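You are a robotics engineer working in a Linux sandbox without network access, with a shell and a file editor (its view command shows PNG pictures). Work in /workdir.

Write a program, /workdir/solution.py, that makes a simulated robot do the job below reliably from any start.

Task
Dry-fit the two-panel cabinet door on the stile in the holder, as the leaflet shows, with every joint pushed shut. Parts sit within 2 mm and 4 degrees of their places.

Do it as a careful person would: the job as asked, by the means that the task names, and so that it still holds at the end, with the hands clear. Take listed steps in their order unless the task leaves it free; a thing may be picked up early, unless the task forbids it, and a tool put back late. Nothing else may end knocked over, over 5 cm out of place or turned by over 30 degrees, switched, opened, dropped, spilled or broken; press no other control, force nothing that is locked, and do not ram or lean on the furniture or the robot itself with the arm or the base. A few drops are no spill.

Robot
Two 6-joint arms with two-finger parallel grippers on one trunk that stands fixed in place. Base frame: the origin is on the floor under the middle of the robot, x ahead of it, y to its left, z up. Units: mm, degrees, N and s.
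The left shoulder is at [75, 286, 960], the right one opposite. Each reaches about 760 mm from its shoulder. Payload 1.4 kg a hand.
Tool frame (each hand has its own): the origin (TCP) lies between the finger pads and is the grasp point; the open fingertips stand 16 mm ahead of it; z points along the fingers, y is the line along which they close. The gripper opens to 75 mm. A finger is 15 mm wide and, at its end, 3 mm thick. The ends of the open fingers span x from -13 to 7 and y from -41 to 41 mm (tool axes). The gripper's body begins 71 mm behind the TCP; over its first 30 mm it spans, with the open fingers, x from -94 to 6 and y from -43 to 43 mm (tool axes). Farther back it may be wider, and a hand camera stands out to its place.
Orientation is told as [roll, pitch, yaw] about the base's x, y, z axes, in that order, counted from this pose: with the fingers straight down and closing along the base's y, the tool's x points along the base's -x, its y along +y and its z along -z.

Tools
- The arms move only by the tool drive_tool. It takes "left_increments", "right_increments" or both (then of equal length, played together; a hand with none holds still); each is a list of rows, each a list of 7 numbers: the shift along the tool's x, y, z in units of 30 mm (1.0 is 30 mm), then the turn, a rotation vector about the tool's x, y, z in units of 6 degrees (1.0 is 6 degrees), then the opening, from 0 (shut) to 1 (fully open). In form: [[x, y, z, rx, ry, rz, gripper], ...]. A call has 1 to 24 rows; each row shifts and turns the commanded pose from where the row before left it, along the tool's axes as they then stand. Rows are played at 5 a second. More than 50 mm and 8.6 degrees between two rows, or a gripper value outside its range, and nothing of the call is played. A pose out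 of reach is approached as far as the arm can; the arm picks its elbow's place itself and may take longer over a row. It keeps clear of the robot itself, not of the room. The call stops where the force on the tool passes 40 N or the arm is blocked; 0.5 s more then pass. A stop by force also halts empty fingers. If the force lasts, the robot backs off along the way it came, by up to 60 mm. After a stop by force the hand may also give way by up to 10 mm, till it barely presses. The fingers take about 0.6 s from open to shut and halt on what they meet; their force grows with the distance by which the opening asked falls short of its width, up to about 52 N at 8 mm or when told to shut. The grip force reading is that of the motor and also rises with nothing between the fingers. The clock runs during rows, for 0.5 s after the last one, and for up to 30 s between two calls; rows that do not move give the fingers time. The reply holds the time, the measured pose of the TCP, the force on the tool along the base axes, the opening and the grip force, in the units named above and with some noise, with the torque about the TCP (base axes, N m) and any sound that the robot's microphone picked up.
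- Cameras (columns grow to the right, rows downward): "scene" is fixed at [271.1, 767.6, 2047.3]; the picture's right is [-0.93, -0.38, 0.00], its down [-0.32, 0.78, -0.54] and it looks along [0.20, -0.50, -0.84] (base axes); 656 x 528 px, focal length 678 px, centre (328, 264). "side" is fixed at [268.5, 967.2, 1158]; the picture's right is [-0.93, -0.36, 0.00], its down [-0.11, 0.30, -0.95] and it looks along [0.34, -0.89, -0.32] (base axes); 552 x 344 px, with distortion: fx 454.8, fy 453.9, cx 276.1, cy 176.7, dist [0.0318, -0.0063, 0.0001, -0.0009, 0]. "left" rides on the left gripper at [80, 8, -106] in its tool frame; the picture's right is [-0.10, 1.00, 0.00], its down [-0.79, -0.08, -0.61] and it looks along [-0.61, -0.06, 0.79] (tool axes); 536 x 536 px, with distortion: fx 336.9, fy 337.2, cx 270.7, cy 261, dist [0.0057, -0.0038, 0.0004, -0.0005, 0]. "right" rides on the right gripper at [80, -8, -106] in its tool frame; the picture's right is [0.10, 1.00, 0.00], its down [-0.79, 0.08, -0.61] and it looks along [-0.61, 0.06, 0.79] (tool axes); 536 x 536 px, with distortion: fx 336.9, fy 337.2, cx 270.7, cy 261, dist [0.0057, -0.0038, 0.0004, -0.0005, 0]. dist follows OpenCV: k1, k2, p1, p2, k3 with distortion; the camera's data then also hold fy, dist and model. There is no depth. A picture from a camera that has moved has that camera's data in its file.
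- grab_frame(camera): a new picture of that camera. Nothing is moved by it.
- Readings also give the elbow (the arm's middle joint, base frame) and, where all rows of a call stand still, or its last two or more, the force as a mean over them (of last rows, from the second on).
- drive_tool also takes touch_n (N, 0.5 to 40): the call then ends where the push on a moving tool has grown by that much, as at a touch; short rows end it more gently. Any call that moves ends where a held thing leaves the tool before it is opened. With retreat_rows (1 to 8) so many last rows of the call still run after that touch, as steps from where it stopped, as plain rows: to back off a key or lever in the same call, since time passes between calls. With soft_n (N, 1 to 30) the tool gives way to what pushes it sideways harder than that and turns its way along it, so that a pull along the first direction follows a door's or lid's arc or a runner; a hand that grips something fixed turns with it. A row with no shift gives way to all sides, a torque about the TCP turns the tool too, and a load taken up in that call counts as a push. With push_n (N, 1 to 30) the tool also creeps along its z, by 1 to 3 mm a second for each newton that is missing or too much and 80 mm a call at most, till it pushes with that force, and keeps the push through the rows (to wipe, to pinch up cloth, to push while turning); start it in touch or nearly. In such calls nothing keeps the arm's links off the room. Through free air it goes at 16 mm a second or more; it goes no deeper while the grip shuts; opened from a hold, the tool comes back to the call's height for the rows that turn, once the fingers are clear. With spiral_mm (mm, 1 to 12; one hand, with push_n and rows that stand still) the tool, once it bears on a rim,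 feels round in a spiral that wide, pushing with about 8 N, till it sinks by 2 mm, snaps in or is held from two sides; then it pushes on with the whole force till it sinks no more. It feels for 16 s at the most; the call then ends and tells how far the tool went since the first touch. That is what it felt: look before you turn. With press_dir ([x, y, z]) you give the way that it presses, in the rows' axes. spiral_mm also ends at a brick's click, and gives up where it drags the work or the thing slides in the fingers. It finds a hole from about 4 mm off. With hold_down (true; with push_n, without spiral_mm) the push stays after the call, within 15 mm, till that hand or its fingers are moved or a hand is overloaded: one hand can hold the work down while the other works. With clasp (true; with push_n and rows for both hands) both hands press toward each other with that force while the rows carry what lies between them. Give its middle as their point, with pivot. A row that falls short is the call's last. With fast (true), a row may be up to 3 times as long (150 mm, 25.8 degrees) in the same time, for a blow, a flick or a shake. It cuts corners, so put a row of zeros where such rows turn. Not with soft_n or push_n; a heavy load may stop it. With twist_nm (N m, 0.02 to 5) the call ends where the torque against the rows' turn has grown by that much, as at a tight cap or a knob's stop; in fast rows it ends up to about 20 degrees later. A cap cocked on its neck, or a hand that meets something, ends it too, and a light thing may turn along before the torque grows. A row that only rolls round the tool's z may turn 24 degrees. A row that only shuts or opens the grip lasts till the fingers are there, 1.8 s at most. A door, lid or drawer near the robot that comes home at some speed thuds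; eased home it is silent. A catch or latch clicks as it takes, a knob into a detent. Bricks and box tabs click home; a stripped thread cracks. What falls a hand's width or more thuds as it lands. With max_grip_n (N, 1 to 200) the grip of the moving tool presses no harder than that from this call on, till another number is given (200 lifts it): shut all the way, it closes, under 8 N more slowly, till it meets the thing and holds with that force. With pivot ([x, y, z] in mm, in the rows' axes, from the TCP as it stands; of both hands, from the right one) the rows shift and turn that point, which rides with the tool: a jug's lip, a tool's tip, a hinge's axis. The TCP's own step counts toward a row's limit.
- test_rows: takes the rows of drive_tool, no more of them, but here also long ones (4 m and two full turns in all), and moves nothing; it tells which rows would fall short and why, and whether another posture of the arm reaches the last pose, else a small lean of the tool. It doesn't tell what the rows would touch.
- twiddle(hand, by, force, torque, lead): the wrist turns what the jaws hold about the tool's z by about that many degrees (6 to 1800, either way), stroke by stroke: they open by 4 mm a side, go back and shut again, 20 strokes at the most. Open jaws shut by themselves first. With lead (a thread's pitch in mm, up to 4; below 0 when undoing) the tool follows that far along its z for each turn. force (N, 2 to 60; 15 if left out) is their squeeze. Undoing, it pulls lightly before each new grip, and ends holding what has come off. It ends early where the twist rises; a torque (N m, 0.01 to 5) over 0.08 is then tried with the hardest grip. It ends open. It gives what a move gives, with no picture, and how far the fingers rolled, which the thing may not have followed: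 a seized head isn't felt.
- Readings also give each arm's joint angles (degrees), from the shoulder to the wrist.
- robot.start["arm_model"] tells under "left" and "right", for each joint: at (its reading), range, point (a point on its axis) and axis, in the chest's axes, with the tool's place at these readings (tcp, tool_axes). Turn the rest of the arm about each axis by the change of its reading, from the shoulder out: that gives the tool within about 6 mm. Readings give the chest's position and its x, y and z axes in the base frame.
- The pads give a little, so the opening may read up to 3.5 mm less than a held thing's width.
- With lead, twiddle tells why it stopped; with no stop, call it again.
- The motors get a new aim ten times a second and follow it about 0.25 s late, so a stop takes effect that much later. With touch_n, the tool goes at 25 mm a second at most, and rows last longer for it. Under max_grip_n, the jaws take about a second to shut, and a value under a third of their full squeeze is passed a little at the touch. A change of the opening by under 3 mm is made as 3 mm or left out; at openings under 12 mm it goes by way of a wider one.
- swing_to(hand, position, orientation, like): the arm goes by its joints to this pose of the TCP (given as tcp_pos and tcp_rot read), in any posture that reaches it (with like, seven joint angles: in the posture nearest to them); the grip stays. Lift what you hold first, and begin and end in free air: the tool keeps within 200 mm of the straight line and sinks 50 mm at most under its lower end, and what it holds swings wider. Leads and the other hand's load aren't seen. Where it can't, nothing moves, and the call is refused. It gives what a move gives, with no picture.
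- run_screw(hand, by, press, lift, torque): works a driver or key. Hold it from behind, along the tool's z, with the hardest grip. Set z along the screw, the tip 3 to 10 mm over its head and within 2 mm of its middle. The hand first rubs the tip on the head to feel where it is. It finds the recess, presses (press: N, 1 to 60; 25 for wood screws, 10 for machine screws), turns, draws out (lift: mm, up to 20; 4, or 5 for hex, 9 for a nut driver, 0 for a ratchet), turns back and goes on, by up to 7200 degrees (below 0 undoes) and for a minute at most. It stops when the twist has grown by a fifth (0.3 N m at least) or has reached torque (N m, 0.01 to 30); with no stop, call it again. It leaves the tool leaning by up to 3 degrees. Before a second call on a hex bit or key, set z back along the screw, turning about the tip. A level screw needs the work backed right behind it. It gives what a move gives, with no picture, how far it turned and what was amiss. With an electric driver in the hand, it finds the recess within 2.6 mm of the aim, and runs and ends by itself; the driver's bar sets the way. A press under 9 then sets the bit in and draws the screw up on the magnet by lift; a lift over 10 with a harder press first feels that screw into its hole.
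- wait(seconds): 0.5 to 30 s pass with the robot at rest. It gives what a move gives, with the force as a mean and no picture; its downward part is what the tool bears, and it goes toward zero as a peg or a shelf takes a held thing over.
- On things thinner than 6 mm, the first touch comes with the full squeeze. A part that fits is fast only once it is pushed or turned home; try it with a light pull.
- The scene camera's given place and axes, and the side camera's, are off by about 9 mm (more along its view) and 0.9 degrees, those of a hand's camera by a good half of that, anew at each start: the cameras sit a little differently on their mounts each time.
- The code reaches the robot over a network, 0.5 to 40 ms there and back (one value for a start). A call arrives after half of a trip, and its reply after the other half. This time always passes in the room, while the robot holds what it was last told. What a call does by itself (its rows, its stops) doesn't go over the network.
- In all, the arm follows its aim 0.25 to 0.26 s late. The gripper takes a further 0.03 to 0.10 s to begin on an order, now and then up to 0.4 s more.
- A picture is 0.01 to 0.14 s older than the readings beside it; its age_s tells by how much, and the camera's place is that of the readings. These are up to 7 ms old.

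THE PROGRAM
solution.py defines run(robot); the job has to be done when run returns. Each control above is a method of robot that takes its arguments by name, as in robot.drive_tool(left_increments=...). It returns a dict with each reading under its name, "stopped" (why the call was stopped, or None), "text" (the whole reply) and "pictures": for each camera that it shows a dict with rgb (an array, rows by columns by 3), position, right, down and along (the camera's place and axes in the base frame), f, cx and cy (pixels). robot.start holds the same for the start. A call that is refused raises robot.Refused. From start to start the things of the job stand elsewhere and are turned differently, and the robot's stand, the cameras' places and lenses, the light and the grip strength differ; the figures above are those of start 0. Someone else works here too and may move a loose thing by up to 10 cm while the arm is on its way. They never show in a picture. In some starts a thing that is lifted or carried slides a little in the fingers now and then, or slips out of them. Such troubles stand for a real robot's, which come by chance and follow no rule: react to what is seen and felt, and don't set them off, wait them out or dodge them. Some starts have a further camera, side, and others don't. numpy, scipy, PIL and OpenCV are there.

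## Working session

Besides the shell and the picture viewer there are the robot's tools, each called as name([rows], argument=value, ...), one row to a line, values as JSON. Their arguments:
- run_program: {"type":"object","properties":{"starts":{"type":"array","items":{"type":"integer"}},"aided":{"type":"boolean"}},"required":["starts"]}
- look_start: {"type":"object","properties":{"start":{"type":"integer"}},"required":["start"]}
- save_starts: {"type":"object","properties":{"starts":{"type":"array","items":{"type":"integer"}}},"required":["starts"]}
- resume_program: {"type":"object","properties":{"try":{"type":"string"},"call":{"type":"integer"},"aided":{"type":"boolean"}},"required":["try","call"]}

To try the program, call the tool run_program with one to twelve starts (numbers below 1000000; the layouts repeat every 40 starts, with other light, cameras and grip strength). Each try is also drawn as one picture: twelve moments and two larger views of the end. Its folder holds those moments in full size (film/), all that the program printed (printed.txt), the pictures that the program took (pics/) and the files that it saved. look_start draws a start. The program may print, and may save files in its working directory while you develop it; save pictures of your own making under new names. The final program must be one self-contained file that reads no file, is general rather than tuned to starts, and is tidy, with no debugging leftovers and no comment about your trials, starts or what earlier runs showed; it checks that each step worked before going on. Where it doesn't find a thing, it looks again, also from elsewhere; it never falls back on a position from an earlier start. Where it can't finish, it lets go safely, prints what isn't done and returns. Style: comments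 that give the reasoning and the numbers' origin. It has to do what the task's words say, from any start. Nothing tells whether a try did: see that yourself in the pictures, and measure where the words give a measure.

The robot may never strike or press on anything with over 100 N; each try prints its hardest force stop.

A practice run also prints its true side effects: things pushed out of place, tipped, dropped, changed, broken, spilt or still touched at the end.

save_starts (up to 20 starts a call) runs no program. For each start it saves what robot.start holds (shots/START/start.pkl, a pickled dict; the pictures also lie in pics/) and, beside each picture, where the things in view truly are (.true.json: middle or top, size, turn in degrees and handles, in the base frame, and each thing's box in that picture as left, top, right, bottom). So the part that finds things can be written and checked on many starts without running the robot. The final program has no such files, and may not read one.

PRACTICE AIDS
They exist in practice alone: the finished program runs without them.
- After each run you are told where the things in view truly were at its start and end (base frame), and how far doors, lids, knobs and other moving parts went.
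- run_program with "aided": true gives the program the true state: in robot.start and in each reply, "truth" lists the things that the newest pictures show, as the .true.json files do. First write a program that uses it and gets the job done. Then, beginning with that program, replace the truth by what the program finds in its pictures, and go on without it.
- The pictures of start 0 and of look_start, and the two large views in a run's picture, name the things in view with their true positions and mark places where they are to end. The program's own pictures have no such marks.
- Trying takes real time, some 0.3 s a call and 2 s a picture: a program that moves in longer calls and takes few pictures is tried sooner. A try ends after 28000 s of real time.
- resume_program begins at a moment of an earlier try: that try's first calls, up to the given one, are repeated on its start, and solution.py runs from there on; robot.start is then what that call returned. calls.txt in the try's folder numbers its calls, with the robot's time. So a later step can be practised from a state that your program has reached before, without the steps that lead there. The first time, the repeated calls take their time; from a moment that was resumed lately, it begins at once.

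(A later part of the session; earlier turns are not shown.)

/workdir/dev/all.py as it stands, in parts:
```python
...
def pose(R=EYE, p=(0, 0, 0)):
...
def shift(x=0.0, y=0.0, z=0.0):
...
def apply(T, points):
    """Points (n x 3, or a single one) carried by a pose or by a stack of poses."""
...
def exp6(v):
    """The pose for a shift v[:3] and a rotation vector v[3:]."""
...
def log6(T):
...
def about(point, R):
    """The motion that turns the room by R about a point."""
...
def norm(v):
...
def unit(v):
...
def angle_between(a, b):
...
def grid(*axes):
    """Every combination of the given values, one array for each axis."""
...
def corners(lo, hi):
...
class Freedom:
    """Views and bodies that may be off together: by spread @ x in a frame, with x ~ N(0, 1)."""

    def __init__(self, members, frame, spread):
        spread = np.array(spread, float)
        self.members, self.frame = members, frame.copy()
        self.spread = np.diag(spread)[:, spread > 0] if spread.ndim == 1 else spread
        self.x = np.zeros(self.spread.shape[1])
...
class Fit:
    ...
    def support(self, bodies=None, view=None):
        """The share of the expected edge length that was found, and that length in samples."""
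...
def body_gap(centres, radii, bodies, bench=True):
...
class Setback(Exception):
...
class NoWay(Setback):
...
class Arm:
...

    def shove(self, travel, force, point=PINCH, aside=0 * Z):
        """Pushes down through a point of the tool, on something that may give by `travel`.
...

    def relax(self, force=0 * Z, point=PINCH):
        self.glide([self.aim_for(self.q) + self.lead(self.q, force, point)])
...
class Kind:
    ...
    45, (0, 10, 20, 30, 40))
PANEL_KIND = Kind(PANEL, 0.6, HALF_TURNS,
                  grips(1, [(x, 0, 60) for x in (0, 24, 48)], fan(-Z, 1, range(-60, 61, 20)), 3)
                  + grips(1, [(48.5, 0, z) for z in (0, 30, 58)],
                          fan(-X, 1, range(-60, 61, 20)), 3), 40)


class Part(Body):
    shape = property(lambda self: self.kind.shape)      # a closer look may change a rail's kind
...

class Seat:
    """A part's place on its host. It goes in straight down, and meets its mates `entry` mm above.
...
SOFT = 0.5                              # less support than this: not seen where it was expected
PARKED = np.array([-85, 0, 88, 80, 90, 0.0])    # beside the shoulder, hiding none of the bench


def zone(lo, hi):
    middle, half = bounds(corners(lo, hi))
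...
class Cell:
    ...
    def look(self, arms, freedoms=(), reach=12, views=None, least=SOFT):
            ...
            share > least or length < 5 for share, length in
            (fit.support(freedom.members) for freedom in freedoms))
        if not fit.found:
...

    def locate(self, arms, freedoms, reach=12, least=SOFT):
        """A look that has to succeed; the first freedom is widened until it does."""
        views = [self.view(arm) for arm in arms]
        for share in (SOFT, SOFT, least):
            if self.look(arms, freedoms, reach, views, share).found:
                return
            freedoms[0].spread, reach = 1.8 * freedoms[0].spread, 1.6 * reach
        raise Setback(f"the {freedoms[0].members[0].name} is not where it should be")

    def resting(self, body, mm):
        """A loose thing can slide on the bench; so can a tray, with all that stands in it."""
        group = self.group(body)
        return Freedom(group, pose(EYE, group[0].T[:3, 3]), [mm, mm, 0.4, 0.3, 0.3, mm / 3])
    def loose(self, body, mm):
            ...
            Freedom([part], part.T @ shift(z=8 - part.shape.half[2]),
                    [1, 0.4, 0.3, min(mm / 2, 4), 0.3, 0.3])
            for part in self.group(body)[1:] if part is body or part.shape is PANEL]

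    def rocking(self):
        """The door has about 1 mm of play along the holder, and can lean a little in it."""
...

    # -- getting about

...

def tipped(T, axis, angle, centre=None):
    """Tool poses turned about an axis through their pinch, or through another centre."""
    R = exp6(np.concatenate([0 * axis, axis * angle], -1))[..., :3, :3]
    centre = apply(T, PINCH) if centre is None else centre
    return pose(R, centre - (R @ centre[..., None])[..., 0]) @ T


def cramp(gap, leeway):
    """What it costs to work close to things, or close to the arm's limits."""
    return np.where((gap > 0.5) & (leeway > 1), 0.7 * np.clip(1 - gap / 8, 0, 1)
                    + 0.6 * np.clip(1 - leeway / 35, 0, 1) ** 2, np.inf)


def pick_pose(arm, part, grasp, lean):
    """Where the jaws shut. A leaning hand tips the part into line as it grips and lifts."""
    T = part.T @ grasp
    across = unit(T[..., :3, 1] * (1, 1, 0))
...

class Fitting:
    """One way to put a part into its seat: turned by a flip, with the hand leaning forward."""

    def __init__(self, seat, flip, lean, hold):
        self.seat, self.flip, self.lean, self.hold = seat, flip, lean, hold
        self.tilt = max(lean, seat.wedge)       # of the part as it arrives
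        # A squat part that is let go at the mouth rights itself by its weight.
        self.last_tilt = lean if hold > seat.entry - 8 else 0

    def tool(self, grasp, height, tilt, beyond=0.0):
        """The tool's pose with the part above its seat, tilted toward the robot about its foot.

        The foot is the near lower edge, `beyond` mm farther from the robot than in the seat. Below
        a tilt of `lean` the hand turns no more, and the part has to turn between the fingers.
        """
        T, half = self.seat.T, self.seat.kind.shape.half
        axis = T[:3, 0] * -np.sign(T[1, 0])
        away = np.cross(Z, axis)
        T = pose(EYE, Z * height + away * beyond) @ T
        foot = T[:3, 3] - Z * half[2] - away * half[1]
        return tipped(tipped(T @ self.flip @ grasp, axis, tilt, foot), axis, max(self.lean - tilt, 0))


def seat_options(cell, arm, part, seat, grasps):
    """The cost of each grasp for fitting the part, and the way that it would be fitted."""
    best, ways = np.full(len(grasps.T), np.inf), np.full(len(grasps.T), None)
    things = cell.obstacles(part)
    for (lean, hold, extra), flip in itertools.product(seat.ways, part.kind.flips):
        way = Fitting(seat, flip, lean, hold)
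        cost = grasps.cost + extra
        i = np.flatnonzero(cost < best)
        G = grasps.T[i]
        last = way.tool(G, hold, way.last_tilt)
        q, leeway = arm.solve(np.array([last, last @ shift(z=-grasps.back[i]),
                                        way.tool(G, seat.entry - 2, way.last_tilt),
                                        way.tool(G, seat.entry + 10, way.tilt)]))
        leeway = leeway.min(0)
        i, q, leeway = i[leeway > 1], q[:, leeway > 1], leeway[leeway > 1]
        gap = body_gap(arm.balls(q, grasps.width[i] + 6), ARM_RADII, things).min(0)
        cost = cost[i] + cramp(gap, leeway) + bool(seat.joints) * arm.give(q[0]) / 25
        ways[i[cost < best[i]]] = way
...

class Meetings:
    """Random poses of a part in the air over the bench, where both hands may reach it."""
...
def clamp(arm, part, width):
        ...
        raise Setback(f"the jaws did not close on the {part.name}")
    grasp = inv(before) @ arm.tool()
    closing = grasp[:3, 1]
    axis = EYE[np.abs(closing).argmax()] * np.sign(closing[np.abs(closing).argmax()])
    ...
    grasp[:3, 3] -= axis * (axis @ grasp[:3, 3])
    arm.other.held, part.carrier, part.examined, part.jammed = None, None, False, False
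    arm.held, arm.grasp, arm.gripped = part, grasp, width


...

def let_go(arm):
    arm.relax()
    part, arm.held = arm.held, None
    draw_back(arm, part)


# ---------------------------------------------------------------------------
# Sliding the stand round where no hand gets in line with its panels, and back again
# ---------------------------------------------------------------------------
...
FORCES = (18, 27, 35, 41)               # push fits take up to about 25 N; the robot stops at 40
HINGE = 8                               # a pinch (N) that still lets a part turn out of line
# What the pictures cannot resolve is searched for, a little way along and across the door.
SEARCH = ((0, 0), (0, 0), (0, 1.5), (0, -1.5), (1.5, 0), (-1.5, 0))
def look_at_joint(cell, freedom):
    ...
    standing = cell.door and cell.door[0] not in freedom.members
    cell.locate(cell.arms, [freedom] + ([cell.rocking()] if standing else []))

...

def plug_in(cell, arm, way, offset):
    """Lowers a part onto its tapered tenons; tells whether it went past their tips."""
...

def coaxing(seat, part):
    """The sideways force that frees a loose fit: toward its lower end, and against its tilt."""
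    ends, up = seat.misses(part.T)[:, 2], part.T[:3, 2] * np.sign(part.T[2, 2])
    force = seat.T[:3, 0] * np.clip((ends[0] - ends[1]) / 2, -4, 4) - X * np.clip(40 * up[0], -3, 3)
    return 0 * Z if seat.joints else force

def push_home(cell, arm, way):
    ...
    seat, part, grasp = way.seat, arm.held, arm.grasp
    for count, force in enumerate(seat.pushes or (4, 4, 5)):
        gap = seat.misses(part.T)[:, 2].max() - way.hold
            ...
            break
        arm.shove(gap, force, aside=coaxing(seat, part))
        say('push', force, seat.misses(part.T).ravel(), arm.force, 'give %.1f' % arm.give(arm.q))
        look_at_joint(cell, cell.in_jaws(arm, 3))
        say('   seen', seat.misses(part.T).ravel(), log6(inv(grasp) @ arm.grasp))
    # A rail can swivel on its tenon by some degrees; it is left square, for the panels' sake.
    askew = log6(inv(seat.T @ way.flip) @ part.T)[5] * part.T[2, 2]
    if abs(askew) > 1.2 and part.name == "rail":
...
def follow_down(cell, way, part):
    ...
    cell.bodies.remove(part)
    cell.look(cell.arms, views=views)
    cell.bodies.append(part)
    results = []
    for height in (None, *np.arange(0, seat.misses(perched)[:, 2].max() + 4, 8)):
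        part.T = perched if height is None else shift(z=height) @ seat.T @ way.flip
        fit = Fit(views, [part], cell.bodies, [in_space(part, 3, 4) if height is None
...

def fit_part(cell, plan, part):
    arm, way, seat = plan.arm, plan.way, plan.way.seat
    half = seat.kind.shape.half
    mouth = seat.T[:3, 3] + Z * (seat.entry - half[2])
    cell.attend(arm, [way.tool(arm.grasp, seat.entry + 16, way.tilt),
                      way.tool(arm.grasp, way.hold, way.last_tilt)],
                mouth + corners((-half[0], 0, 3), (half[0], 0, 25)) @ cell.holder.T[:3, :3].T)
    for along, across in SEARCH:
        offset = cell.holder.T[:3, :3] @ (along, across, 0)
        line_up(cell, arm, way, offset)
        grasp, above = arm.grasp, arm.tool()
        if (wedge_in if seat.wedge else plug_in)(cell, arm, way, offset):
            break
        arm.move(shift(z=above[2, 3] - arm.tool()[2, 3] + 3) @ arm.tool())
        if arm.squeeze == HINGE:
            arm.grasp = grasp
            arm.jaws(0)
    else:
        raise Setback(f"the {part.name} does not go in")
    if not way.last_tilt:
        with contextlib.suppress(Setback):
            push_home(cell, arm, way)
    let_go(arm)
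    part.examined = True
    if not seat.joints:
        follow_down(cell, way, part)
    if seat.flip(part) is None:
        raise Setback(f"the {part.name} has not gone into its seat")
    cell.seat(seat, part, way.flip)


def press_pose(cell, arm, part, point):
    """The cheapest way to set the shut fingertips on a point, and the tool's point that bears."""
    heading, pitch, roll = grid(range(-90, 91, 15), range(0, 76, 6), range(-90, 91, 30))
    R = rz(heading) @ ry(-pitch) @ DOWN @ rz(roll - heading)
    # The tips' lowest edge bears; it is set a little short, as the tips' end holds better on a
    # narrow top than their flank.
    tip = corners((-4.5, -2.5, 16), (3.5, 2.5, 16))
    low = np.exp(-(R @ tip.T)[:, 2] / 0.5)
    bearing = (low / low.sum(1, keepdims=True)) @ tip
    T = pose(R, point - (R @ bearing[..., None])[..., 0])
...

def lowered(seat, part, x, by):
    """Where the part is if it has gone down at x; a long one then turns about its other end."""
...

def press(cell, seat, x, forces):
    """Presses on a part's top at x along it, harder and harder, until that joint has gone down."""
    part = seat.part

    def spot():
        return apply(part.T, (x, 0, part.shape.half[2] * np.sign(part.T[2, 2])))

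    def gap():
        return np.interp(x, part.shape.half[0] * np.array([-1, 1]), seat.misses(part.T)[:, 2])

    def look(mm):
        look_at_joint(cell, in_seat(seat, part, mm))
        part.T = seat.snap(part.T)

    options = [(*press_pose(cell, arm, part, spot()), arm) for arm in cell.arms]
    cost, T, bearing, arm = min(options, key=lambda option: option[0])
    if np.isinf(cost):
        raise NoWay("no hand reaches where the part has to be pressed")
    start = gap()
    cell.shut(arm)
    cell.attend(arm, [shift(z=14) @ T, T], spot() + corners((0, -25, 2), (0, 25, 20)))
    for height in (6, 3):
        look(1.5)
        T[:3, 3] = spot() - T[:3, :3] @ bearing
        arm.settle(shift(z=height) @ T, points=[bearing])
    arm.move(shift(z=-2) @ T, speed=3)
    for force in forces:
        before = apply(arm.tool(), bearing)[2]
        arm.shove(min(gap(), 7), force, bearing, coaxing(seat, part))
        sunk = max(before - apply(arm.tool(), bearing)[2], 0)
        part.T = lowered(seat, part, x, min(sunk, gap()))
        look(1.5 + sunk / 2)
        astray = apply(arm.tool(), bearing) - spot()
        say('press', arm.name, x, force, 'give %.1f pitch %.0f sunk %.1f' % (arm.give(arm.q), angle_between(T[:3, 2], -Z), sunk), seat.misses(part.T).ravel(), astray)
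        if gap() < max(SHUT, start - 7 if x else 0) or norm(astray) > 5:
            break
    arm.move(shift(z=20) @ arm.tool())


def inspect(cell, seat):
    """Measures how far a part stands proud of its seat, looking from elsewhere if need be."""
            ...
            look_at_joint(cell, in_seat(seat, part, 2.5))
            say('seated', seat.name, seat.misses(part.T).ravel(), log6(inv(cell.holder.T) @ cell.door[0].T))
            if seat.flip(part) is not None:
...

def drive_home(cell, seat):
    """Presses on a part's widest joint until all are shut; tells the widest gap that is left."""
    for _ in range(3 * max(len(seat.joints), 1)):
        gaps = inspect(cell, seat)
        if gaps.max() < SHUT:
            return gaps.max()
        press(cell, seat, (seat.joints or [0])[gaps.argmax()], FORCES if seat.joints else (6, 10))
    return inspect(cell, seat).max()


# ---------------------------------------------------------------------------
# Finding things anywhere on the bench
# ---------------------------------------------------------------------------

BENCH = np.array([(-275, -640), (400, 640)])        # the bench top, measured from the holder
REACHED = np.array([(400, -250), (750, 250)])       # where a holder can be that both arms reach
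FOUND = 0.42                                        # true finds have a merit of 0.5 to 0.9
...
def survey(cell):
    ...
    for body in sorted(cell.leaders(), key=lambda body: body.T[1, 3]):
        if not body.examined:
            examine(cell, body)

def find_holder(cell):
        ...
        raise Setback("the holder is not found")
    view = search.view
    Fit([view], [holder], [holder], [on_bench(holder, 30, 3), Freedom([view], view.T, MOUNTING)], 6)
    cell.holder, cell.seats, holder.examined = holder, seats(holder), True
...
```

```bash
cd /workdir; cp -r src /tmp/src_bak2; PYTHONPATH=dev python3 - <<'EOF'
from ed import *
# ---- vision: minor freedoms
sub('c','''    def __init__(self, members, frame, spread):
        spread = np.array(spread, float)
        self.members, self.frame = members, frame.copy()
''','''    def __init__(self, members, frame, spread, vital=True):
        spread = np.array(spread, float)
        self.members, self.frame = members, frame.copy()
        self.vital = vital              # a look is of no use unless it bears these members out
''')
# ---- arm: shove
cut('e','    def shove(','    def relax(','''    def shove(self, travel, force, point=PINCH, aside=0 * Z, sway=1.0):
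        """Pushes down through a point of the tool, on something that may give by `travel`.

        The push swings round the vertical, as the joints' friction would else cant the part;
        `sway` scales that swing across the door.
        """
        q, _ = self.solve(shift(z=-np.linspace(0, travel, 24)) @ self.tool())
        give = self.give(q[-1])
        force = min(force, LONGEST_LEAD / give)
        ramp = int(force * give / 40) + 1
        down = np.interp(range(24), (-1, ramp, 22 - ramp, 22), (0, force, force, 2))
        swing = np.interp(range(24), (ramp - 1, 20 - ramp, 22 - ramp), (0, 1, 0))[:, None]
        circle = rz(65 * np.arange(24))[..., 0] * (sway, 1, 0)
        forces = swing * (min(force / 3, 2 + force / 12) * circle + aside) - np.outer(down, Z)
        with contextlib.suppress(Setback):
            self.play(q + self.aim_for(q[-1]) - q[-1] + self.lead(q[-1], forces, point))
        self.relax(-Z, point)

''')
# ---- parts
cut('f','PANEL_KIND = Kind(','class Part(','''PANEL_KIND = Kind(PANEL, 0.6, HALF_TURNS,
                  grips(1, [(x, 0, 60) for x in (0, 24, 48)], fan(-Z, 1, range(-60, 61, 20)), 3)
                  + grips(1, [(x, 0, z) for x in (48.5, 25) for z in (0, 30, 58)],
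                          fan(-X, 1, (-60, -40, -20, -8, 0, 8, 20, 40, 60)), 3), 40)


''')
cut('f','class Seat:',None,'''def upward(T):
    """The pose, turned over about its x axis if need be so that its z axis points up."""
    return T if T[2, 2] > 0 else T @ HALF_TURNS[2]


class Seat:
    """A part's place on its base. It goes in straight down, and meets its mates `entry` mm above.

    Each of its `ways` is an angle by which the part may lean toward the robot (where the arm
    does not reach otherwise), a height at which the hand lets go, and the cost of that. `joints`
    are the places along it where it is a push fit, and `pushes` the forces that the grip passes
    on. A part for a long, blunt slot comes in tilted by `wedge` degrees, one edge first. The seat
    sways with its `rails`, which can lean by 7 degrees and swivel by 4 on their tenons.
    """

    def __init__(self, name, kind, base, offset, entry, ways, joints=(), pushes=(), wedge=0,
                 rails=()):
        self.name, self.kind, self.base, self.offset = name, kind, base, offset
        self.entry, self.ways, self.joints = entry, ways, joints
        self.pushes, self.wedge, self.rails = pushes, wedge, rails
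        self.part = None

    @property
    def upright(self):
        return (self.base.part if isinstance(self.base, Seat) else self.base).T @ self.offset

    @property
    def T(self):
        if not self.rails:
            return self.upright
        ideal, actual, weights = [], [], np.tile((5, 5, 1), len(self.rails))
        for rail in self.rails:
            groove = 19 * np.sign((inv(rail.offset) @ self.offset)[0, 3]) * (self.kind is PANEL_KIND)
            points = np.array([(-6, 0, 65), (6, 0, 65), (0, 0, -65)]) + groove * X
            ideal += [*apply(rail.upright, points)]
            actual += [*apply(rail.part.T, points)]
        a, b = (np.average(points, 0, weights) for points in (ideal, actual))
        R = Rotation.align_vectors(actual - b, ideal - a, weights)[0].as_matrix()
        return pose(R, b - R @ a) @ self.upright

    def flip(self, part):
        """How a part that is at least started into this seat is turned in it, or else None."""
        misses = self.misses(part.T)
        if part.kind is self.kind and not part.jammed and np.abs(misses[:, :2]).max() < 4 and (
                -4 < misses[:, 2].max() < self.entry - 1):
            return self.kind.flip_between(self.T, part.T, 12)

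    def snap(self, T):
        """The pose nearest to T that the seat allows: only height and a little tilt are free."""
        place, half = self.T, self.kind.shape.half
        if self.gaps(T).max() < 0.5:
            return place
        # The play is about half a millimetre at the mouth; a long part tilts by its joints' gaps.
        off = log6(inv(place) @ T)
        loose = 0.6 / max(self.entry - abs(off[2]), 8) / DEG
        tilt = np.clip(off[3:5], -loose, loose)
        tilt[1] = off[4] if half[0] > 50 else tilt[1]
        foot = Z * (8 - half[2]) * np.sign(place[2, 2])
        return place @ shift(z=off[2]) @ about(foot, rx(tilt[0]) @ ry(tilt[1]))

    def gaps(self, T):
        """How far each joint stands open."""
        ends = self.kind.shape.half[0] * np.array([-1, 1])
        return np.interp(self.joints or [0], ends, self.misses(T)[:, 2])

    def misses(self, T):
        """How far each end of the lower edge of a part at T is off: along, across and up."""
        half = self.kind.shape.half
        off = inv(upward(self.T)) @ T
        ends = np.array([(s * half[0], 0, -half[2]) for s in (-1, 1)])
        return apply(off, ends * np.sign(np.diag(off)[:3])) - ends


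def seats(holder):
    """The leaflet's six steps. A tenon goes in by half its length; the grooves are 8.6 mm deep."""
    def tenons(name, z, rails):
        return [Seat(f"{name} {place} tenon", TENON_KIND, stile, shift(x, 0, z), 19.5,
                     [(0, 0, 0), (0, 6, 0.8)], [0], (14, 22), rails=rails[i:i + 1])
                for i, (place, x) in enumerate(places)]

    places = list(zip(("left", "middle", "right"), MORTISES))
    stile = Seat("lower stile", STILE_KIND, holder, np.eye(4), 30, pushes=(4, 4, 5), wedge=8,
                 ways=[(0, 0, 0)] + [(lean, 24, 0.3 + (lean / 12) ** 2)
                                     for lean in (4, 8, 12, 15, 19, 24, 30)])
    rails = [Seat(f"{place} rail", NARROW_KIND if x else WIDE_KIND, stile,
                  pose(rz(180 * (x > 0)), (x, 0, 87.5)), 19.5, [(0, 0, 0)], [0], (16, 26, 34))
             for place, x in places]
    # From 40 mm deep in its grooves a panel slides on by its own weight.
    panels = [Seat(f"{place} panel", PANEL_KIND, stile, shift(x, 0, 86), 138.6,
                   [(lean, hold, hold / 150 + lean ** 2 / 60)
                    for lean in (0, 3, 6) for hold in (20, 50, 80, 100)], rails=rails[i:i + 2])
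              for i, (place, x) in enumerate(zip(("left", "right"), BAYS))]
    top = Seat("upper stile", STILE_KIND, stile, pose(rx(180), (0, 0, 175)), 19.5,
               [(0, 0, 0), (0, 9, 0.2), (0, 14, 0.5)], MORTISES, (16,), rails=rails)
    return [stile, *tenons("lower", 22.5, []), *rails, *panels, *tenons("upper", 152.5, rails), top]
''')
# ---- cell
sub('g','''            (fit.support(freedom.members) for freedom in freedoms))''','''            (fit.support(freedom.members) for freedom in freedoms if freedom.vital))''')
cut('g','    def locate(','    def resting(','''    def locate(self, arms, freedoms, reach=12, least=SOFT):
        """A look that has to succeed; the vital freedoms are widened until it does."""
        views = [self.view(arm) for arm in arms]
        for share in (SOFT, SOFT, least):
            if self.look(arms, freedoms, reach, views, share).found:
                return
            reach = 1.6 * reach
            for freedom in freedoms:
                freedom.spread = freedom.spread * (1.8 if freedom.vital else 1)
        raise Setback(f"the {freedoms[0].members[0].name} is not where it should be")

''')
sub('g','''                    [1, 0.4, 0.3, min(mm / 2, 4), 0.3, 0.3])
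''','''                    [1, 0.4, 0.3, min(mm / 2, 4), 0.3, 0.3], vital=part is body)
''')
cut('g','    def rocking(','    # -- getting about','''    def lean(self, rail):
        return log6(inv(self.door[0].T) @ rail.part.T @ inv(rail.offset))[3]

    def rocking(self):
        """The freedoms of the door so far, once the play in it is set back to its middle.

        It has about 1 mm along the holder. The rails right themselves, unless the panels' weight
        keeps them leaning.
        """
        seated = [seat for seat in self.seats if seat.part in self.door]
        rails = [seat for seat in seated if seat.part.name == "rail"]
        offsets = [inv(seat.T) @ seat.snap(seat.part.T) for seat in seated]
        offsets[0] = offsets[0] @ shift(np.clip((inv(self.holder.T) @ self.door[0].T)[0, 3], -1.2, 1.2))
        leans = {rail: self.lean(rail) for rail in rails if abs(self.lean(rail)) > ASKEW}
        for seat, offset in zip(seated, offsets):
            seat.part.T = seat.T @ offset
            if seat in leans:
                seat.part.T = self.door[0].T @ about(22.5 * Z, rx(leans[seat])) @ seat.offset
        freedoms = [Freedom(list(self.door), self.holder.T @ shift(z=-22.5),
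                            [0.6, 0.25, 0.3, 0.4, 0.1, 0.08], vital=False)]
        groups = [[seat.part for seat in seated if seat is rail or seat.rails == [rail]]
                  for rail in rails] + [[seat.part] for seat in seated if len(seat.rails) > 1]
        for group in groups:
            foot = self.door[0].T @ shift((inv(self.door[0].T) @ group[0].T)[0, 3], 0, 22.5)
            freedoms.append(Freedom(group, foot, [0.5, 0.3, 0, 1.0, 0, 35 / group[0].shape.half[0]],
                                    vital=False))
        if groups:
            freedoms.append(Freedom(sum(groups, []), self.door[0].T @ shift(z=22.5), [0, 0, 0, 2, 0, 0]))
        return freedoms

    @staticmethod
    def in_jaws(arm, mm=2.5, degrees=5.0):
        """A gripped part can slide along the pads and turn about the line of closing."""
        arm.grasp = squared(arm.grasp)
        arm.carry()
        return Freedom([arm.held], arm.tool() @ shift(*PINCH), [mm, 0.4, mm, 0.8, degrees, 0.8])

''')
sub('g','''PARKED =''','''ASKEW = 2.5                             # a rail that leans by more degrees has to be set upright
PARKED =''')
sub('g','''def zone(lo, hi):''','''def tipped(T, axis, angle, centre=None):
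    """Tool poses turned about an axis through their pinch, or through another centre."""
    R = exp6(np.concatenate([0 * axis, axis * angle], -1))[..., :3, :3]
    centre = apply(T, PINCH) if centre is None else centre
    return pose(R, centre - (R @ centre[..., None])[..., 0]) @ T


def squared(grasp):
    """The nearest grasp at which both pads lie flat on the part."""
    closing = grasp[:3, 1]
    axis = EYE[np.abs(closing).argmax()] * np.sign(closing[np.abs(closing).argmax()])
    grasp = tipped(grasp, unit(np.cross(closing, axis)), angle_between(closing, axis))
    return shift(*-axis * (axis @ grasp[:3, 3])) @ grasp


def zone(lo, hi):''')
# ---- plan
cut('h','def tipped(','def cramp(','')
cut('h','class Fitting:','class Meetings:','''class Fitting:
    """One way to put a part into its seat: turned by a flip, and leaning toward the robot."""

    def __init__(self, seat, flip, lean, hold):
        self.seat, self.flip, self.lean, self.hold = seat, flip, lean, hold
        self.tilt = max(lean, seat.wedge)       # as it arrives

    def tool(self, grasp, height, tilt, beyond=0.0):
        """The tool's pose with the part above its seat, tilted toward the robot about its foot.

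        The foot is the near lower edge, `beyond` mm farther from the robot than in the seat.
        """
        seat, half = self.seat, self.seat.kind.shape.half
        T = seat.T
        if seat.rails and height < seat.entry - 8:      # the rails now go along with the part
            T = seat.upright
            beyond -= np.sin(tilt * DEG) * (height - 8.6) * np.interp(seat.entry - height, (8, 35), (0, 1))
        axis, up = T[:3, 0] * -np.sign(T[1, 0]), upward(T)[:3, 2]
        away = np.cross(up, axis)
        T = pose(EYE, up * height + away * beyond) @ T
        return tipped(T @ self.flip @ grasp, axis, tilt, T[:3, 3] - up * half[2] - away * half[1])


def seat_options(cell, arm, part, seat, grasps):
    """The cost of each grasp for fitting the part, and the way that it would be fitted."""
    best, ways = np.full(len(grasps.T), np.inf), np.full(len(grasps.T), None)
    things = cell.obstacles(part)
    for (lean, hold, extra), flip in itertools.product(seat.ways, part.kind.flips):
        way = Fitting(seat, flip, lean, hold)
        cost = grasps.cost + extra
        i = np.flatnonzero(cost < best)
        G = grasps.T[i]
        last = way.tool(G, hold, lean)
        back = grasps.back[i] * (part.shape is not PANEL)       # a panel drops out of the way
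        q, leeway = arm.solve(np.array([last, last @ shift(z=-back), way.tool(G, seat.entry - 2, lean),
                                        way.tool(G, seat.entry + 10, way.tilt)]))
        leeway = leeway.min(0) - 3
        i, q, leeway = i[leeway > 1], q[:, leeway > 1], leeway[leeway > 1]
        gap = body_gap(arm.balls(q, grasps.width[i] + 6), ARM_RADII, things).min(0)
        cost = cost[i] + cramp(gap, leeway) + bool(seat.joints) * arm.give(q[0]) / 25
        ways[i[cost < best[i]]] = way
        best[i] = np.minimum(best[i], cost)
    return best, ways


''')
# ---- skills
cut('i','    grasp = inv(before) @ arm.tool()\n    closing','    arm.other.held, part.carrier','')
sub('i','part, grasp, width\n','part, squared(inv(before) @ arm.tool()), width\n')
sub('i','''    part, arm.held = arm.held, None
    draw_back(arm, part)
''','''    part, arm.held = arm.held, None
    if stay:
        arm.jaws(50)
    else:
        draw_back(arm, part)
''')
sub('i','def let_go(arm):','def let_go(arm, stay=False):')
# ---- fitting
sub('j','HINGE = 8                               # a pinch (N) that still lets a part turn out of line\n','FLANK = np.array([5.4, 0, 2])           # on the straight side of the shut fingers\n')
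sub('j','''    cell.locate(cell.arms, [freedom] + ([cell.rocking()] if standing else []))''','''    cell.locate(cell.arms, [freedom] + (cell.rocking() if standing else []), 16)''')
cut('j','def plug_in(','def coaxing(','''def entered(cell, arm, seat, depth):
    """Looks whether the held part is so deep in its seat, at both ends."""
    look_at_joint(cell, cell.in_jaws(arm))
    misses = seat.misses(arm.held.T)
    say('entered', misses.ravel(), arm.force, [round(cell.lean(r), 1) for r in seat.rails])
    return misses[:, 2].max() < seat.entry - depth and np.abs(misses[:, :2]).max() < 4


def plug_in(cell, arm, way, offset):
    """Lowers a part onto its tapered tenons; tells whether it went past their tips."""
    seat, part = way.seat, arm.held
    arm.move(shift(*offset) @ way.tool(arm.grasp, seat.entry - 3, 0), speed=3)
    say('down', seat.misses(part.T).ravel(), arm.force)
    if seat.misses(part.T)[:, 2].max() > seat.entry - 3.5:
        arm.shove(4, 6, sway=sway(seat))
    return entered(cell, arm, seat, 2)


def slide_in(cell, arm, way, offset):
    """Lowers a panel past its bevel into both grooves, and then on as far as the hand can go."""
    seat = way.seat
    arm.move(shift(*offset) @ way.tool(arm.grasp, seat.entry - 7.5, way.lean), speed=3)
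    if seat.misses(arm.held.T)[:, 2].max() > seat.entry - 5:
        arm.shove(3, 1.5, lower_edge(arm, way).mean(0), sway=sway(seat))
    if not entered(cell, arm, seat, 4):
        return False
    heights = np.linspace(seat.entry - 12, way.hold, 8)
    arm.through([arm.solve(way.tool(arm.grasp, height, way.lean))[0] for height in heights], 8)
    say('slid', seat.misses(arm.held.T).ravel(), arm.force)
    return True


def wedge_in(cell, arm, way, offset):
    """Sets the tilted stile's foot into the holder, draws it against the near blocks and rights it.

    The arm is too soft to press by overshooting, so it is told the forces: down, and toward itself.
    """
    seat, foot = way.seat, lower_edge(arm, way).mean(0)

    def go(stages, down, back):
        path, _ = arm.solve(np.array([shift(*offset) @ way.tool(arm.grasp, seat.entry - depth, tilt, beyond)
                                      for depth, tilt, beyond in stages]))
        arm.through(list(path), 8, force=-down * Z - back * X, point=foot)
        say('wedge', np.array(stages[-1]), seat.misses(arm.held.T).ravel(), arm.force, arm.width)

    go([(2, way.tilt, 0.65 * seat.kind.shape.half[1])], 1, 0)
    go([(3, way.tilt, 0)], 2, 3)
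    if way.tilt > way.lean:
        go([(4, tilt, 0) for tilt in np.linspace(way.tilt, way.lean, 4)], 1, 1.5)
    if way.lean:                        # let go at the mouth, it rights itself by its weight
        return entered(cell, arm, seat, 0.5)
    go([(7, 0, 0), (10, 0, 0)], 0, 0)
    if not entered(cell, arm, seat, 3):
        return False
    offset = 0 * offset
    go([(depth, 0, 0) for depth in np.linspace(10, seat.entry, 4)], 0, 0)
    return True


def sway(seat):
    """How much a push may swing across the door: a fraction of a newton tips the rails."""
    return 0.25 if seat.rails else 1.0


''')
sub('j','for count, force in enumerate(seat.pushes or (4, 4, 5)):','for count, force in enumerate(seat.pushes):')
sub('j','arm.shove(gap, force, aside=coaxing(seat, part))','arm.shove(min(gap, 14), force, aside=coaxing(seat, part), sway=sway(seat))')
sub('j',"say('   seen', seat.misses(part.T).ravel(), log6(inv(grasp) @ arm.grasp))","say('   seen', seat.misses(part.T).ravel(), log6(inv(grasp) @ arm.grasp), [round(cell.lean(r), 1) for r in seat.rails])")
sub('j','''    force = seat.T[:3, 0] * np.clip((ends[0] - ends[1]) / 2, -4, 4) - X * np.clip(40 * up[0], -3, 3)
    return 0 * Z if seat.joints else force''','''    force = seat.T[:3, 0] * np.clip((ends[0] - ends[1]) / 2, -4, 4) - X * np.clip(40 * up[0], -3, 3)
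    return 0 * Z if seat.joints or seat.rails else force''')
sub('j','''    # A rail can swivel on its tenon by some degrees; it is left square, for the panels' sake.
''','''    # A rail can swivel on its tenon; it is left square, for the panels' sake. Others are left upright.
    if seat.rails and abs(cell.lean(seat.rails[0])) > 1.5:
        arm.move(seat.upright @ inv(seat.T) @ arm.tool(), speed=3)
''')
sub('j','''    cell.look(cell.arms, views=views)
    cell.bodies.append(part)''','''    cell.look(cell.arms, cell.rocking() if cell.door else (), 24, views)
    cell.bodies.append(part)''')
sub('j','''        part.T = perched if height is None else shift(z=height) @ seat.T @ way.flip''','''        part.T = perched if height is None else seat.T @ shift(z=height) @ way.flip''')
cut('j','def fit_part(','def lowered(','''def fit_part(cell, plan, part):
    arm, way, seat = plan.arm, plan.way, plan.way.seat
    half = seat.kind.shape.half
    mouth = seat.T[:3, 3] + Z * (seat.entry - half[2])
    cell.attend(arm, [way.tool(arm.grasp, seat.entry + 16, way.tilt), way.tool(arm.grasp, way.hold, way.lean)],
                mouth + corners((-half[0], 0, 3), (half[0], 0, 25)) @ cell.holder.T[:3, :3].T)
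    insert = plug_in if seat.joints else wedge_in if seat.wedge else slide_in
    for along, across in SEARCH:
        offset = cell.holder.T[:3, :3] @ (along, across, 0)
        line_up(cell, arm, way, offset)
        above = arm.tool()
        if insert(cell, arm, way, offset):
            break
        arm.move(shift(z=above[2, 3] - arm.tool()[2, 3] + 3) @ arm.tool())
    else:
        raise Setback(f"the {part.name} does not go in")
    if not way.lean:
        with contextlib.suppress(Setback):
            push_home(cell, arm, way)
    let_go(arm, stay=part.shape is PANEL)
    part.examined = True
    if not seat.joints:
        follow_down(cell, way, part)
    if seat.flip(part) is None:
        raise Setback(f"the {part.name} has not gone into its seat")
    cell.seat(seat, part, way.flip)


def press_pose(cell, arm, seat, point, force):
    """The cheapest way to set the shut fingers on a point, and the tool's point that bears."""
    part = seat.part
    heading, pitch, roll = grid(range(-90, 91, 15), [*range(0, 76, 6), 90], range(-90, 91, 30))
    level = pitch == 90
    R = rz(heading) @ ry(-pitch) @ DOWN @ rz((roll - heading) * ~level)
    # The tips' lowest edge bears; it is set a little short, as the tips' end holds better on a
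    # narrow top than their flank.
    tip = corners((-4.5, -2.5, 16), (3.5, 2.5, 16))
    low = np.exp(-(R @ tip.T)[:, 2] / 0.5)
    bearing = np.where(level[:, None], FLANK, (low / low.sum(1, keepdims=True)) @ tip)
    T = pose(R, point - (R @ bearing[..., None])[..., 0])
    q, leeway = arm.solve(np.array([shift(z=14) @ T, shift(z=-8) @ T]))
    # Closing across the door, the tips would be narrow enough to sink into a mortise.
    i = np.flatnonzero((leeway.min(0) > 8) & (np.abs(R[:, 0, 1]) < 0.75))
    gap = body_gap(arm.balls(q[1, i], 0), ARM_RADII, cell.obstacles(*cell.door))
    door = body_gap(arm.balls(q[0, i], 0), ARM_RADII, cell.door) - 10
    give = arm.give(q[1, i])
    # On a swaying, narrow edge only the level flank stays put, but it makes the arm very soft.
    skids = bool(seat.rails) * (part.shape.half[1] < 6 or force < 5) * 3 * np.abs(R[i, 0, 2])
    cost = np.full(len(T), np.inf)
    cost[i] = (np.where(level[i], 1.2, pitch[i] / 40 + skids) + np.abs(roll[i]) / 300 + give / 10
               + np.maximum(force - LONGEST_LEAD / give, 0) / 8
               + cramp(np.minimum(gap, 2 * door), leeway.min(0)[i]))
    best = cost.argmin()
    return cost[best], T[best], bearing[best]


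''')
cut('j','def press(cell','def inspect(','''def press(cell, seat, x, forces):
    """Presses on a part's top at x along it, harder and harder, until that joint has gone down.

    A door that leans is first drawn upright, by the friction of a light touch.
    """
    part = seat.part

    def spot(T=None):
        return apply(upward(part.T if T is None else T), (x, 0, part.shape.half[2]))

    def gap():
        return np.interp(x, part.shape.half[0] * np.array([-1, 1]), seat.misses(part.T)[:, 2])

    def look(mm):
        look_at_joint(cell, in_seat(seat, part, mm))
        part.T = seat.snap(part.T)

    def right_door():
        astray = (spot() - spot(seat.upright))[0]
        if seat.rails and abs(astray) > 4:
            arm.move(shift(-astray) @ arm.tool(), speed=3, force=-2 * Z, point=bearing)
            say('righted', astray)

    options = [(*press_pose(cell, arm, seat, spot(), np.median(forces)), arm) for arm in cell.arms]
    cost, T, bearing, arm = min(options, key=lambda option: option[0])
    if np.isinf(cost):
        raise NoWay("no hand reaches where the part has to be pressed")
    start, stroke = gap(), 7 if seat.joints else 30
    cell.shut(arm)
    cell.attend(arm, [shift(z=14) @ T, T], spot() + corners((0, -25, 2), (0, 25, 20)))
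    for height in (6, 3):
        look(1.5)
        T[:3, 3] = spot() - T[:3, :3] @ bearing
        arm.settle(shift(z=height) @ T, points=[bearing])
    arm.move(shift(z=-2) @ T, speed=3)
    for force in forces:
        right_door()
        before = apply(arm.tool(), bearing)[2]
        arm.shove(np.clip(gap(), 0, stroke), force, bearing, coaxing(seat, part), sway(seat))
        sunk = max(before - apply(arm.tool(), bearing)[2], 0)
        part.T = lowered(seat, part, x, np.clip(gap(), 0, sunk))
        look(1.5 + sunk / 2)
        astray = apply(arm.tool(), bearing) - spot()
        say('press', arm.name, x, force, 'give %.1f pitch %.0f sunk %.1f' % (arm.give(arm.q), angle_between(T[:3, 2], -Z), sunk), seat.misses(part.T).ravel(), astray, [round(cell.lean(r), 1) for r in seat.rails])
        if gap() < max(SHUT, start - 7 if len(seat.joints) > 1 else 0) or norm(astray[:2]) > 7:
            break
    right_door()
    arm.move(shift(z=20) @ arm.tool())


''')
sub('j',"say('seated', seat.name, seat.misses(part.T).ravel(), log6(inv(cell.holder.T) @ cell.door[0].T))","say('seated', seat.name, seat.misses(part.T).ravel(), [round(cell.lean(r), 1) for r in seat.rails])")
cut('j','def drive_home(',None,'''def drive_home(cell, seat):
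    """Presses on a part's widest joint until all are shut, and leaves the door upright.

    Tells the widest gap that is left. A panel has 3 mm of room under the upper stile.
    """
    for _ in range(1 + 3 * max(len(seat.joints), 1)):
        gaps = inspect(cell, seat)
        leaning = max(seat.rails, key=lambda rail: abs(cell.lean(rail)), default=None)
        if gaps.max() > (2.5 if seat.kind is PANEL_KIND else SHUT):
            press(cell, seat, (seat.joints or [0])[gaps.argmax()], FORCES if seat.joints else (3, 5, 8))
        elif leaning and abs(cell.lean(leaning)) > ASKEW:
            press(cell, seat, 0, [1])
        else:
            return gaps.max()
    return inspect(cell, seat).max()
''')
# ---- finding
sub('k','''    view = search.view
    Fit(''','''    view, level = search.view, pose(rz(log6(holder.T)[5]), (*holder.T[:2, 3], TABLE + 34.5))
    view.T, holder.T = level @ inv(holder.T) @ view.T, level
    Fit(''')
sub('k','''        if not body.examined:
            examine(cell, body)''','''        if not body.examined and body.shape is not LEAFLET:
            examine(cell, body)''')
EOF
cd dev; python3 t9.py 12 20 3 9 5 32 1 7 10 4 0 35 38 6
```

```text
12 [547 -10] s0.8(0,0,0) t1.9H t0.7 t0.6 n0.7 w0.6 n1.5H p0.4(0,0,20) p0.9(0,3,80) t2.7H t0.7 t1.4 s2.1(0,0,14) 16s
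20 [547 -60] in t1.7 t0.7 t0.6 n0.7 w0.6 n1.6H p0.2(0,0,20) p3.4H(0,6,100) t2.2H t0.7 t1.4 s2.1(0,0,14) 14s
3 [497 -60] s0.3(10,0,0) t1.3 t0.6 t0.5 n0.7 w0.6 n1.5H p0.1(0,0,20) p1.2(0,3,50) t1.6 t0.7 t1.3 s2.0(0,0,14) 17s
9 [547  40] s1.0(10,0,0) t1.1 t0.8 t0.6 n0.7 w0.7 n1.5H p0.4(0,0,20) p0.5(0,0,20) t2.7H t0.7 t1.4 s2.1(0,0,14) 15s
5 [597 -60] s1.9(20,8,24) t2.0H t0.7 t0.7 n0.7 w0.7 n1.6H pinfH(-,0,50) pinfH(-,None,None) t2.7H t0.7 t1.4 s2.1(0,0,14) 11s
32 [ 597 -110] s2.6H(0,4,24) t0.8 t0.7 t0.7 n1.8 w1.4 n1.5H pinfH(-,0,50) pinfH(-,None,None) t2.7H t0.7 t1.4 s2.1(0,0,14) 9s
1 [597 -10] s4.1(30,8,24) t2.0H t0.7 t0.7 n0.8 w1.8H n1.6H pinfH(-,0,50) pinfH(-,None,None) t2.7H t0.8 t1.5 s2.1(0,0,14) 10s
7 [597  40] s1.3(0,4,24) t2.0H t0.8 t0.7 n0.7 w0.8 n1.7H p0.6(0,3,20) p0.8(0,0,20) t2.7H t2.0H t1.5 s2.1(0,0,14) 11s
10 [597  90] s2.4H(0,4,24) t0.7 t0.7 t0.7 n1.0 w0.9 n1.5 pinfH(-,3,50) pinfH(-,0,20) t1.5 t2.0H t1.5 s2.9H(0,0,14) 10s
4 [547  90] s0.1(0,0,0) t1.7 t0.7 t0.7 n0.8 w0.7 n1.5H p3.0H(0,0,20) pinfH(-,0,20) t1.6 t1.9H t1.5 s2.1(0,0,14) 14s
0 [647 -60] s3.2(0,15,24) t2.0H t0.8 t0.7 n0.9 w0.7 n1.8H pinfH(-,3,50) pinfH(-,None,None) t2.7H t1.0 t1.5 s2.2(0,0,14) 7s
35 [647 -10] in t2.1H t0.8 t0.7 n1.2 w1.2 n1.8H pinfH(-,6,80) pinfH(-,None,None) t2.9H t2.2H t1.5 s2.3(0,0,14) 5s
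38 [647  40] s3.3(10,15,24) t2.0H t2.3H t0.7 n1.3 w0.7 n1.7H pinfH(-,None,None) pinfH(-,3,50) t2.8H t2.0H t1.5 s2.2(0,0,14) 7s
6 [647  90] s7.3(40,19,24) t2.0H t2.1H t0.8 n0.9 w0.9 n1.8H pinfH(-,None,None) pinfH(-,3,50) t2.7H t2.1H t1.7 s2.2(0,0,14) 7s
```

```bash
cd /workdir; PYTHONPATH=dev python3 - <<'EOF'
from ed import *
cut('f','    # From 40 mm deep','    top = Seat(','''    # From 40 mm deep in its grooves a panel slides on by its own weight. Where the arm reaches it
    # only leaning far, it is set into their mouth and stood up from there.
    ways = ([(lean, hold, hold / 150 + lean ** 2 / 60) for lean in (0, 3, 6) for hold in (20, 50, 80, 100)]
            + [(lean, 133, 1.3 + lean / 20) for lean in (6, 10, 14, 18, 23)])
    panels = [Seat(f"{place} panel", PANEL_KIND, stile, shift(x, 0, 86), 138.6, ways, rails=rails[i:i + 2])
              for i, (place, x) in enumerate(zip(("left", "right"), BAYS))]
    # The panel farther to the side goes first, as the hand's camera then hangs into the other bay.
    panels.sort(key=lambda seat: -abs(apply(holder.T, seat.offset[:3, 3])[1]))
''')
sub('i','''    part, arm.held = arm.held, None
    if stay:
        arm.jaws(50)
    else:
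        draw_back(arm, part)
''','''    part, arm.held = arm.held, None
    draw_back(arm, part)
''')
sub('i','def let_go(arm, stay=False):','def let_go(arm):')
cut('j','def slide_in(','def wedge_in(','''def slide_in(cell, arm, way, offset):
    """Lowers a panel past its bevel into both grooves, and then on as far as the hand can go."""
    seat = way.seat
    arm.move(shift(*offset) @ way.tool(arm.grasp, seat.entry - 7.5, way.lean), speed=3)
    if seat.misses(arm.held.T)[:, 2].max() > seat.entry - 5:
        arm.shove(3, 1.5, lower_edge(arm, way).mean(0), sway=sway(seat))
    if not entered(cell, arm, seat, 4 - way.lean / 15):
        return False
    if not way.at_mouth:
        heights = np.linspace(seat.entry - 12, way.hold, 8)
        arm.through([arm.solve(way.tool(arm.grasp, height, way.lean))[0] for height in heights], 8)
        say('slid', seat.misses(arm.held.T).ravel(), arm.force)
    return True


def release_panel(cell, arm, way):
    """Lets a panel slide home. One that leans in the mouth of its grooves is first stood up.

    For that the jaws open to a loose fork: it need not be in line with the panel, so it gets farther.
    """
    part, upright = arm.held, way.tool(arm.grasp, way.hold, -1)
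    angles, tip = np.arange(0, 41, 5), apply(upright, 16 * Z)
    forks = 11 + (part.kind.way_out(arm.grasp) - 10) * np.tan(angles * DEG)
    goals = shift(forks / 2 - 3) @ tipped(upright, unit(np.cross(upright[:3, 2], X)), angles[:, None], tip)
    best = np.argmax(np.minimum(arm.solve(goals)[1], 10))
    arm.relax()
    arm.held = None
    if way.at_mouth:
        arm.jaws(forks[best])
        part.T = way.seat.T @ shift(z=way.hold) @ way.flip
        arm.move(goals[best], speed=3)
        say('stood up', angles[best], forks[best], log6(inv(goals[best]) @ arm.tool()))
    arm.jaws(50)


''')
sub('j','''    let_go(arm, stay=part.shape is PANEL)
''','''    if part.shape is PANEL:
        release_panel(cell, arm, way)
    else:
        let_go(arm)
''')
sub('h','''        self.tilt = max(lean, seat.wedge)       # as it arrives
''','''        self.tilt = max(lean, seat.wedge)       # as it arrives
        self.at_mouth = hold > seat.entry - 8
''')
EOF
cd dev; python3 t9.py 20 5 32 1 10 0 35 38 6
```

```text
20 [547 -60] in t1.7 t0.7 t0.6 n0.7 w0.6 n1.6H p1.4H(0,0,20) p1.7(0,6,133) t2.2H t0.7 t1.4 s2.1(0,0,14) 19s
5 [597 -60] s1.9(20,8,24) t2.0H t0.7 t0.7 n0.7 w0.7 n1.6H pinfH(-,0,50) pinfH(-,0,20) t2.7H t0.7 t1.4 s2.1(0,0,14) 16s
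32 [ 597 -110] s2.6H(0,4,24) t0.8 t0.7 t0.7 n1.8 w1.4 n1.5H pinfH(-,3,50) pinfH(-,0,50) t2.7H t0.7 t1.4 s2.1(0,0,14) 14s
1 [597 -10] s4.1(30,8,24) t2.0H t0.7 t0.7 n0.8 w1.8H n1.6H pinfH(-,0,50) pinfH(-,6,80) t2.7H t0.8 t1.5 s2.1(0,0,14) 16s
10 [597  90] s2.4H(0,4,24) t0.7 t0.7 t0.7 n1.0 w0.9 n1.5 pinfH(-,3,50) pinfH(-,0,20) t1.5 t2.0H t1.5 s2.9H(0,0,14) 16s
0 [647 -60] s3.2(0,15,24) t2.0H t0.8 t0.7 n0.9 w0.7 n1.8H pinfH(-,18,133) pinfH(-,3,50) t2.7H t1.0 t1.5 s2.2(0,0,14) 10s
35 [647 -10] in t2.1H t0.8 t0.7 n1.2 w1.2 n1.8H pinfH(-,10,133) pinfH(-,14,133) t2.9H t2.2H t1.5 s2.3(0,0,14) 7s
38 [647  40] s3.3(10,15,24) t2.0H t2.3H t0.7 n1.3 w0.7 n1.7H pinfH(-,18,133) pinfH(-,3,50) t2.8H t2.0H t1.5 s2.2(0,0,14) 10s
6 [647  90] s7.3(40,19,24) t2.0H t2.1H t0.8 n0.9 w0.9 n1.8H pinfH(-,23,133) pinfH(-,3,50) t2.7H t2.1H t1.7 s2.2(0,0,14) 10s
```

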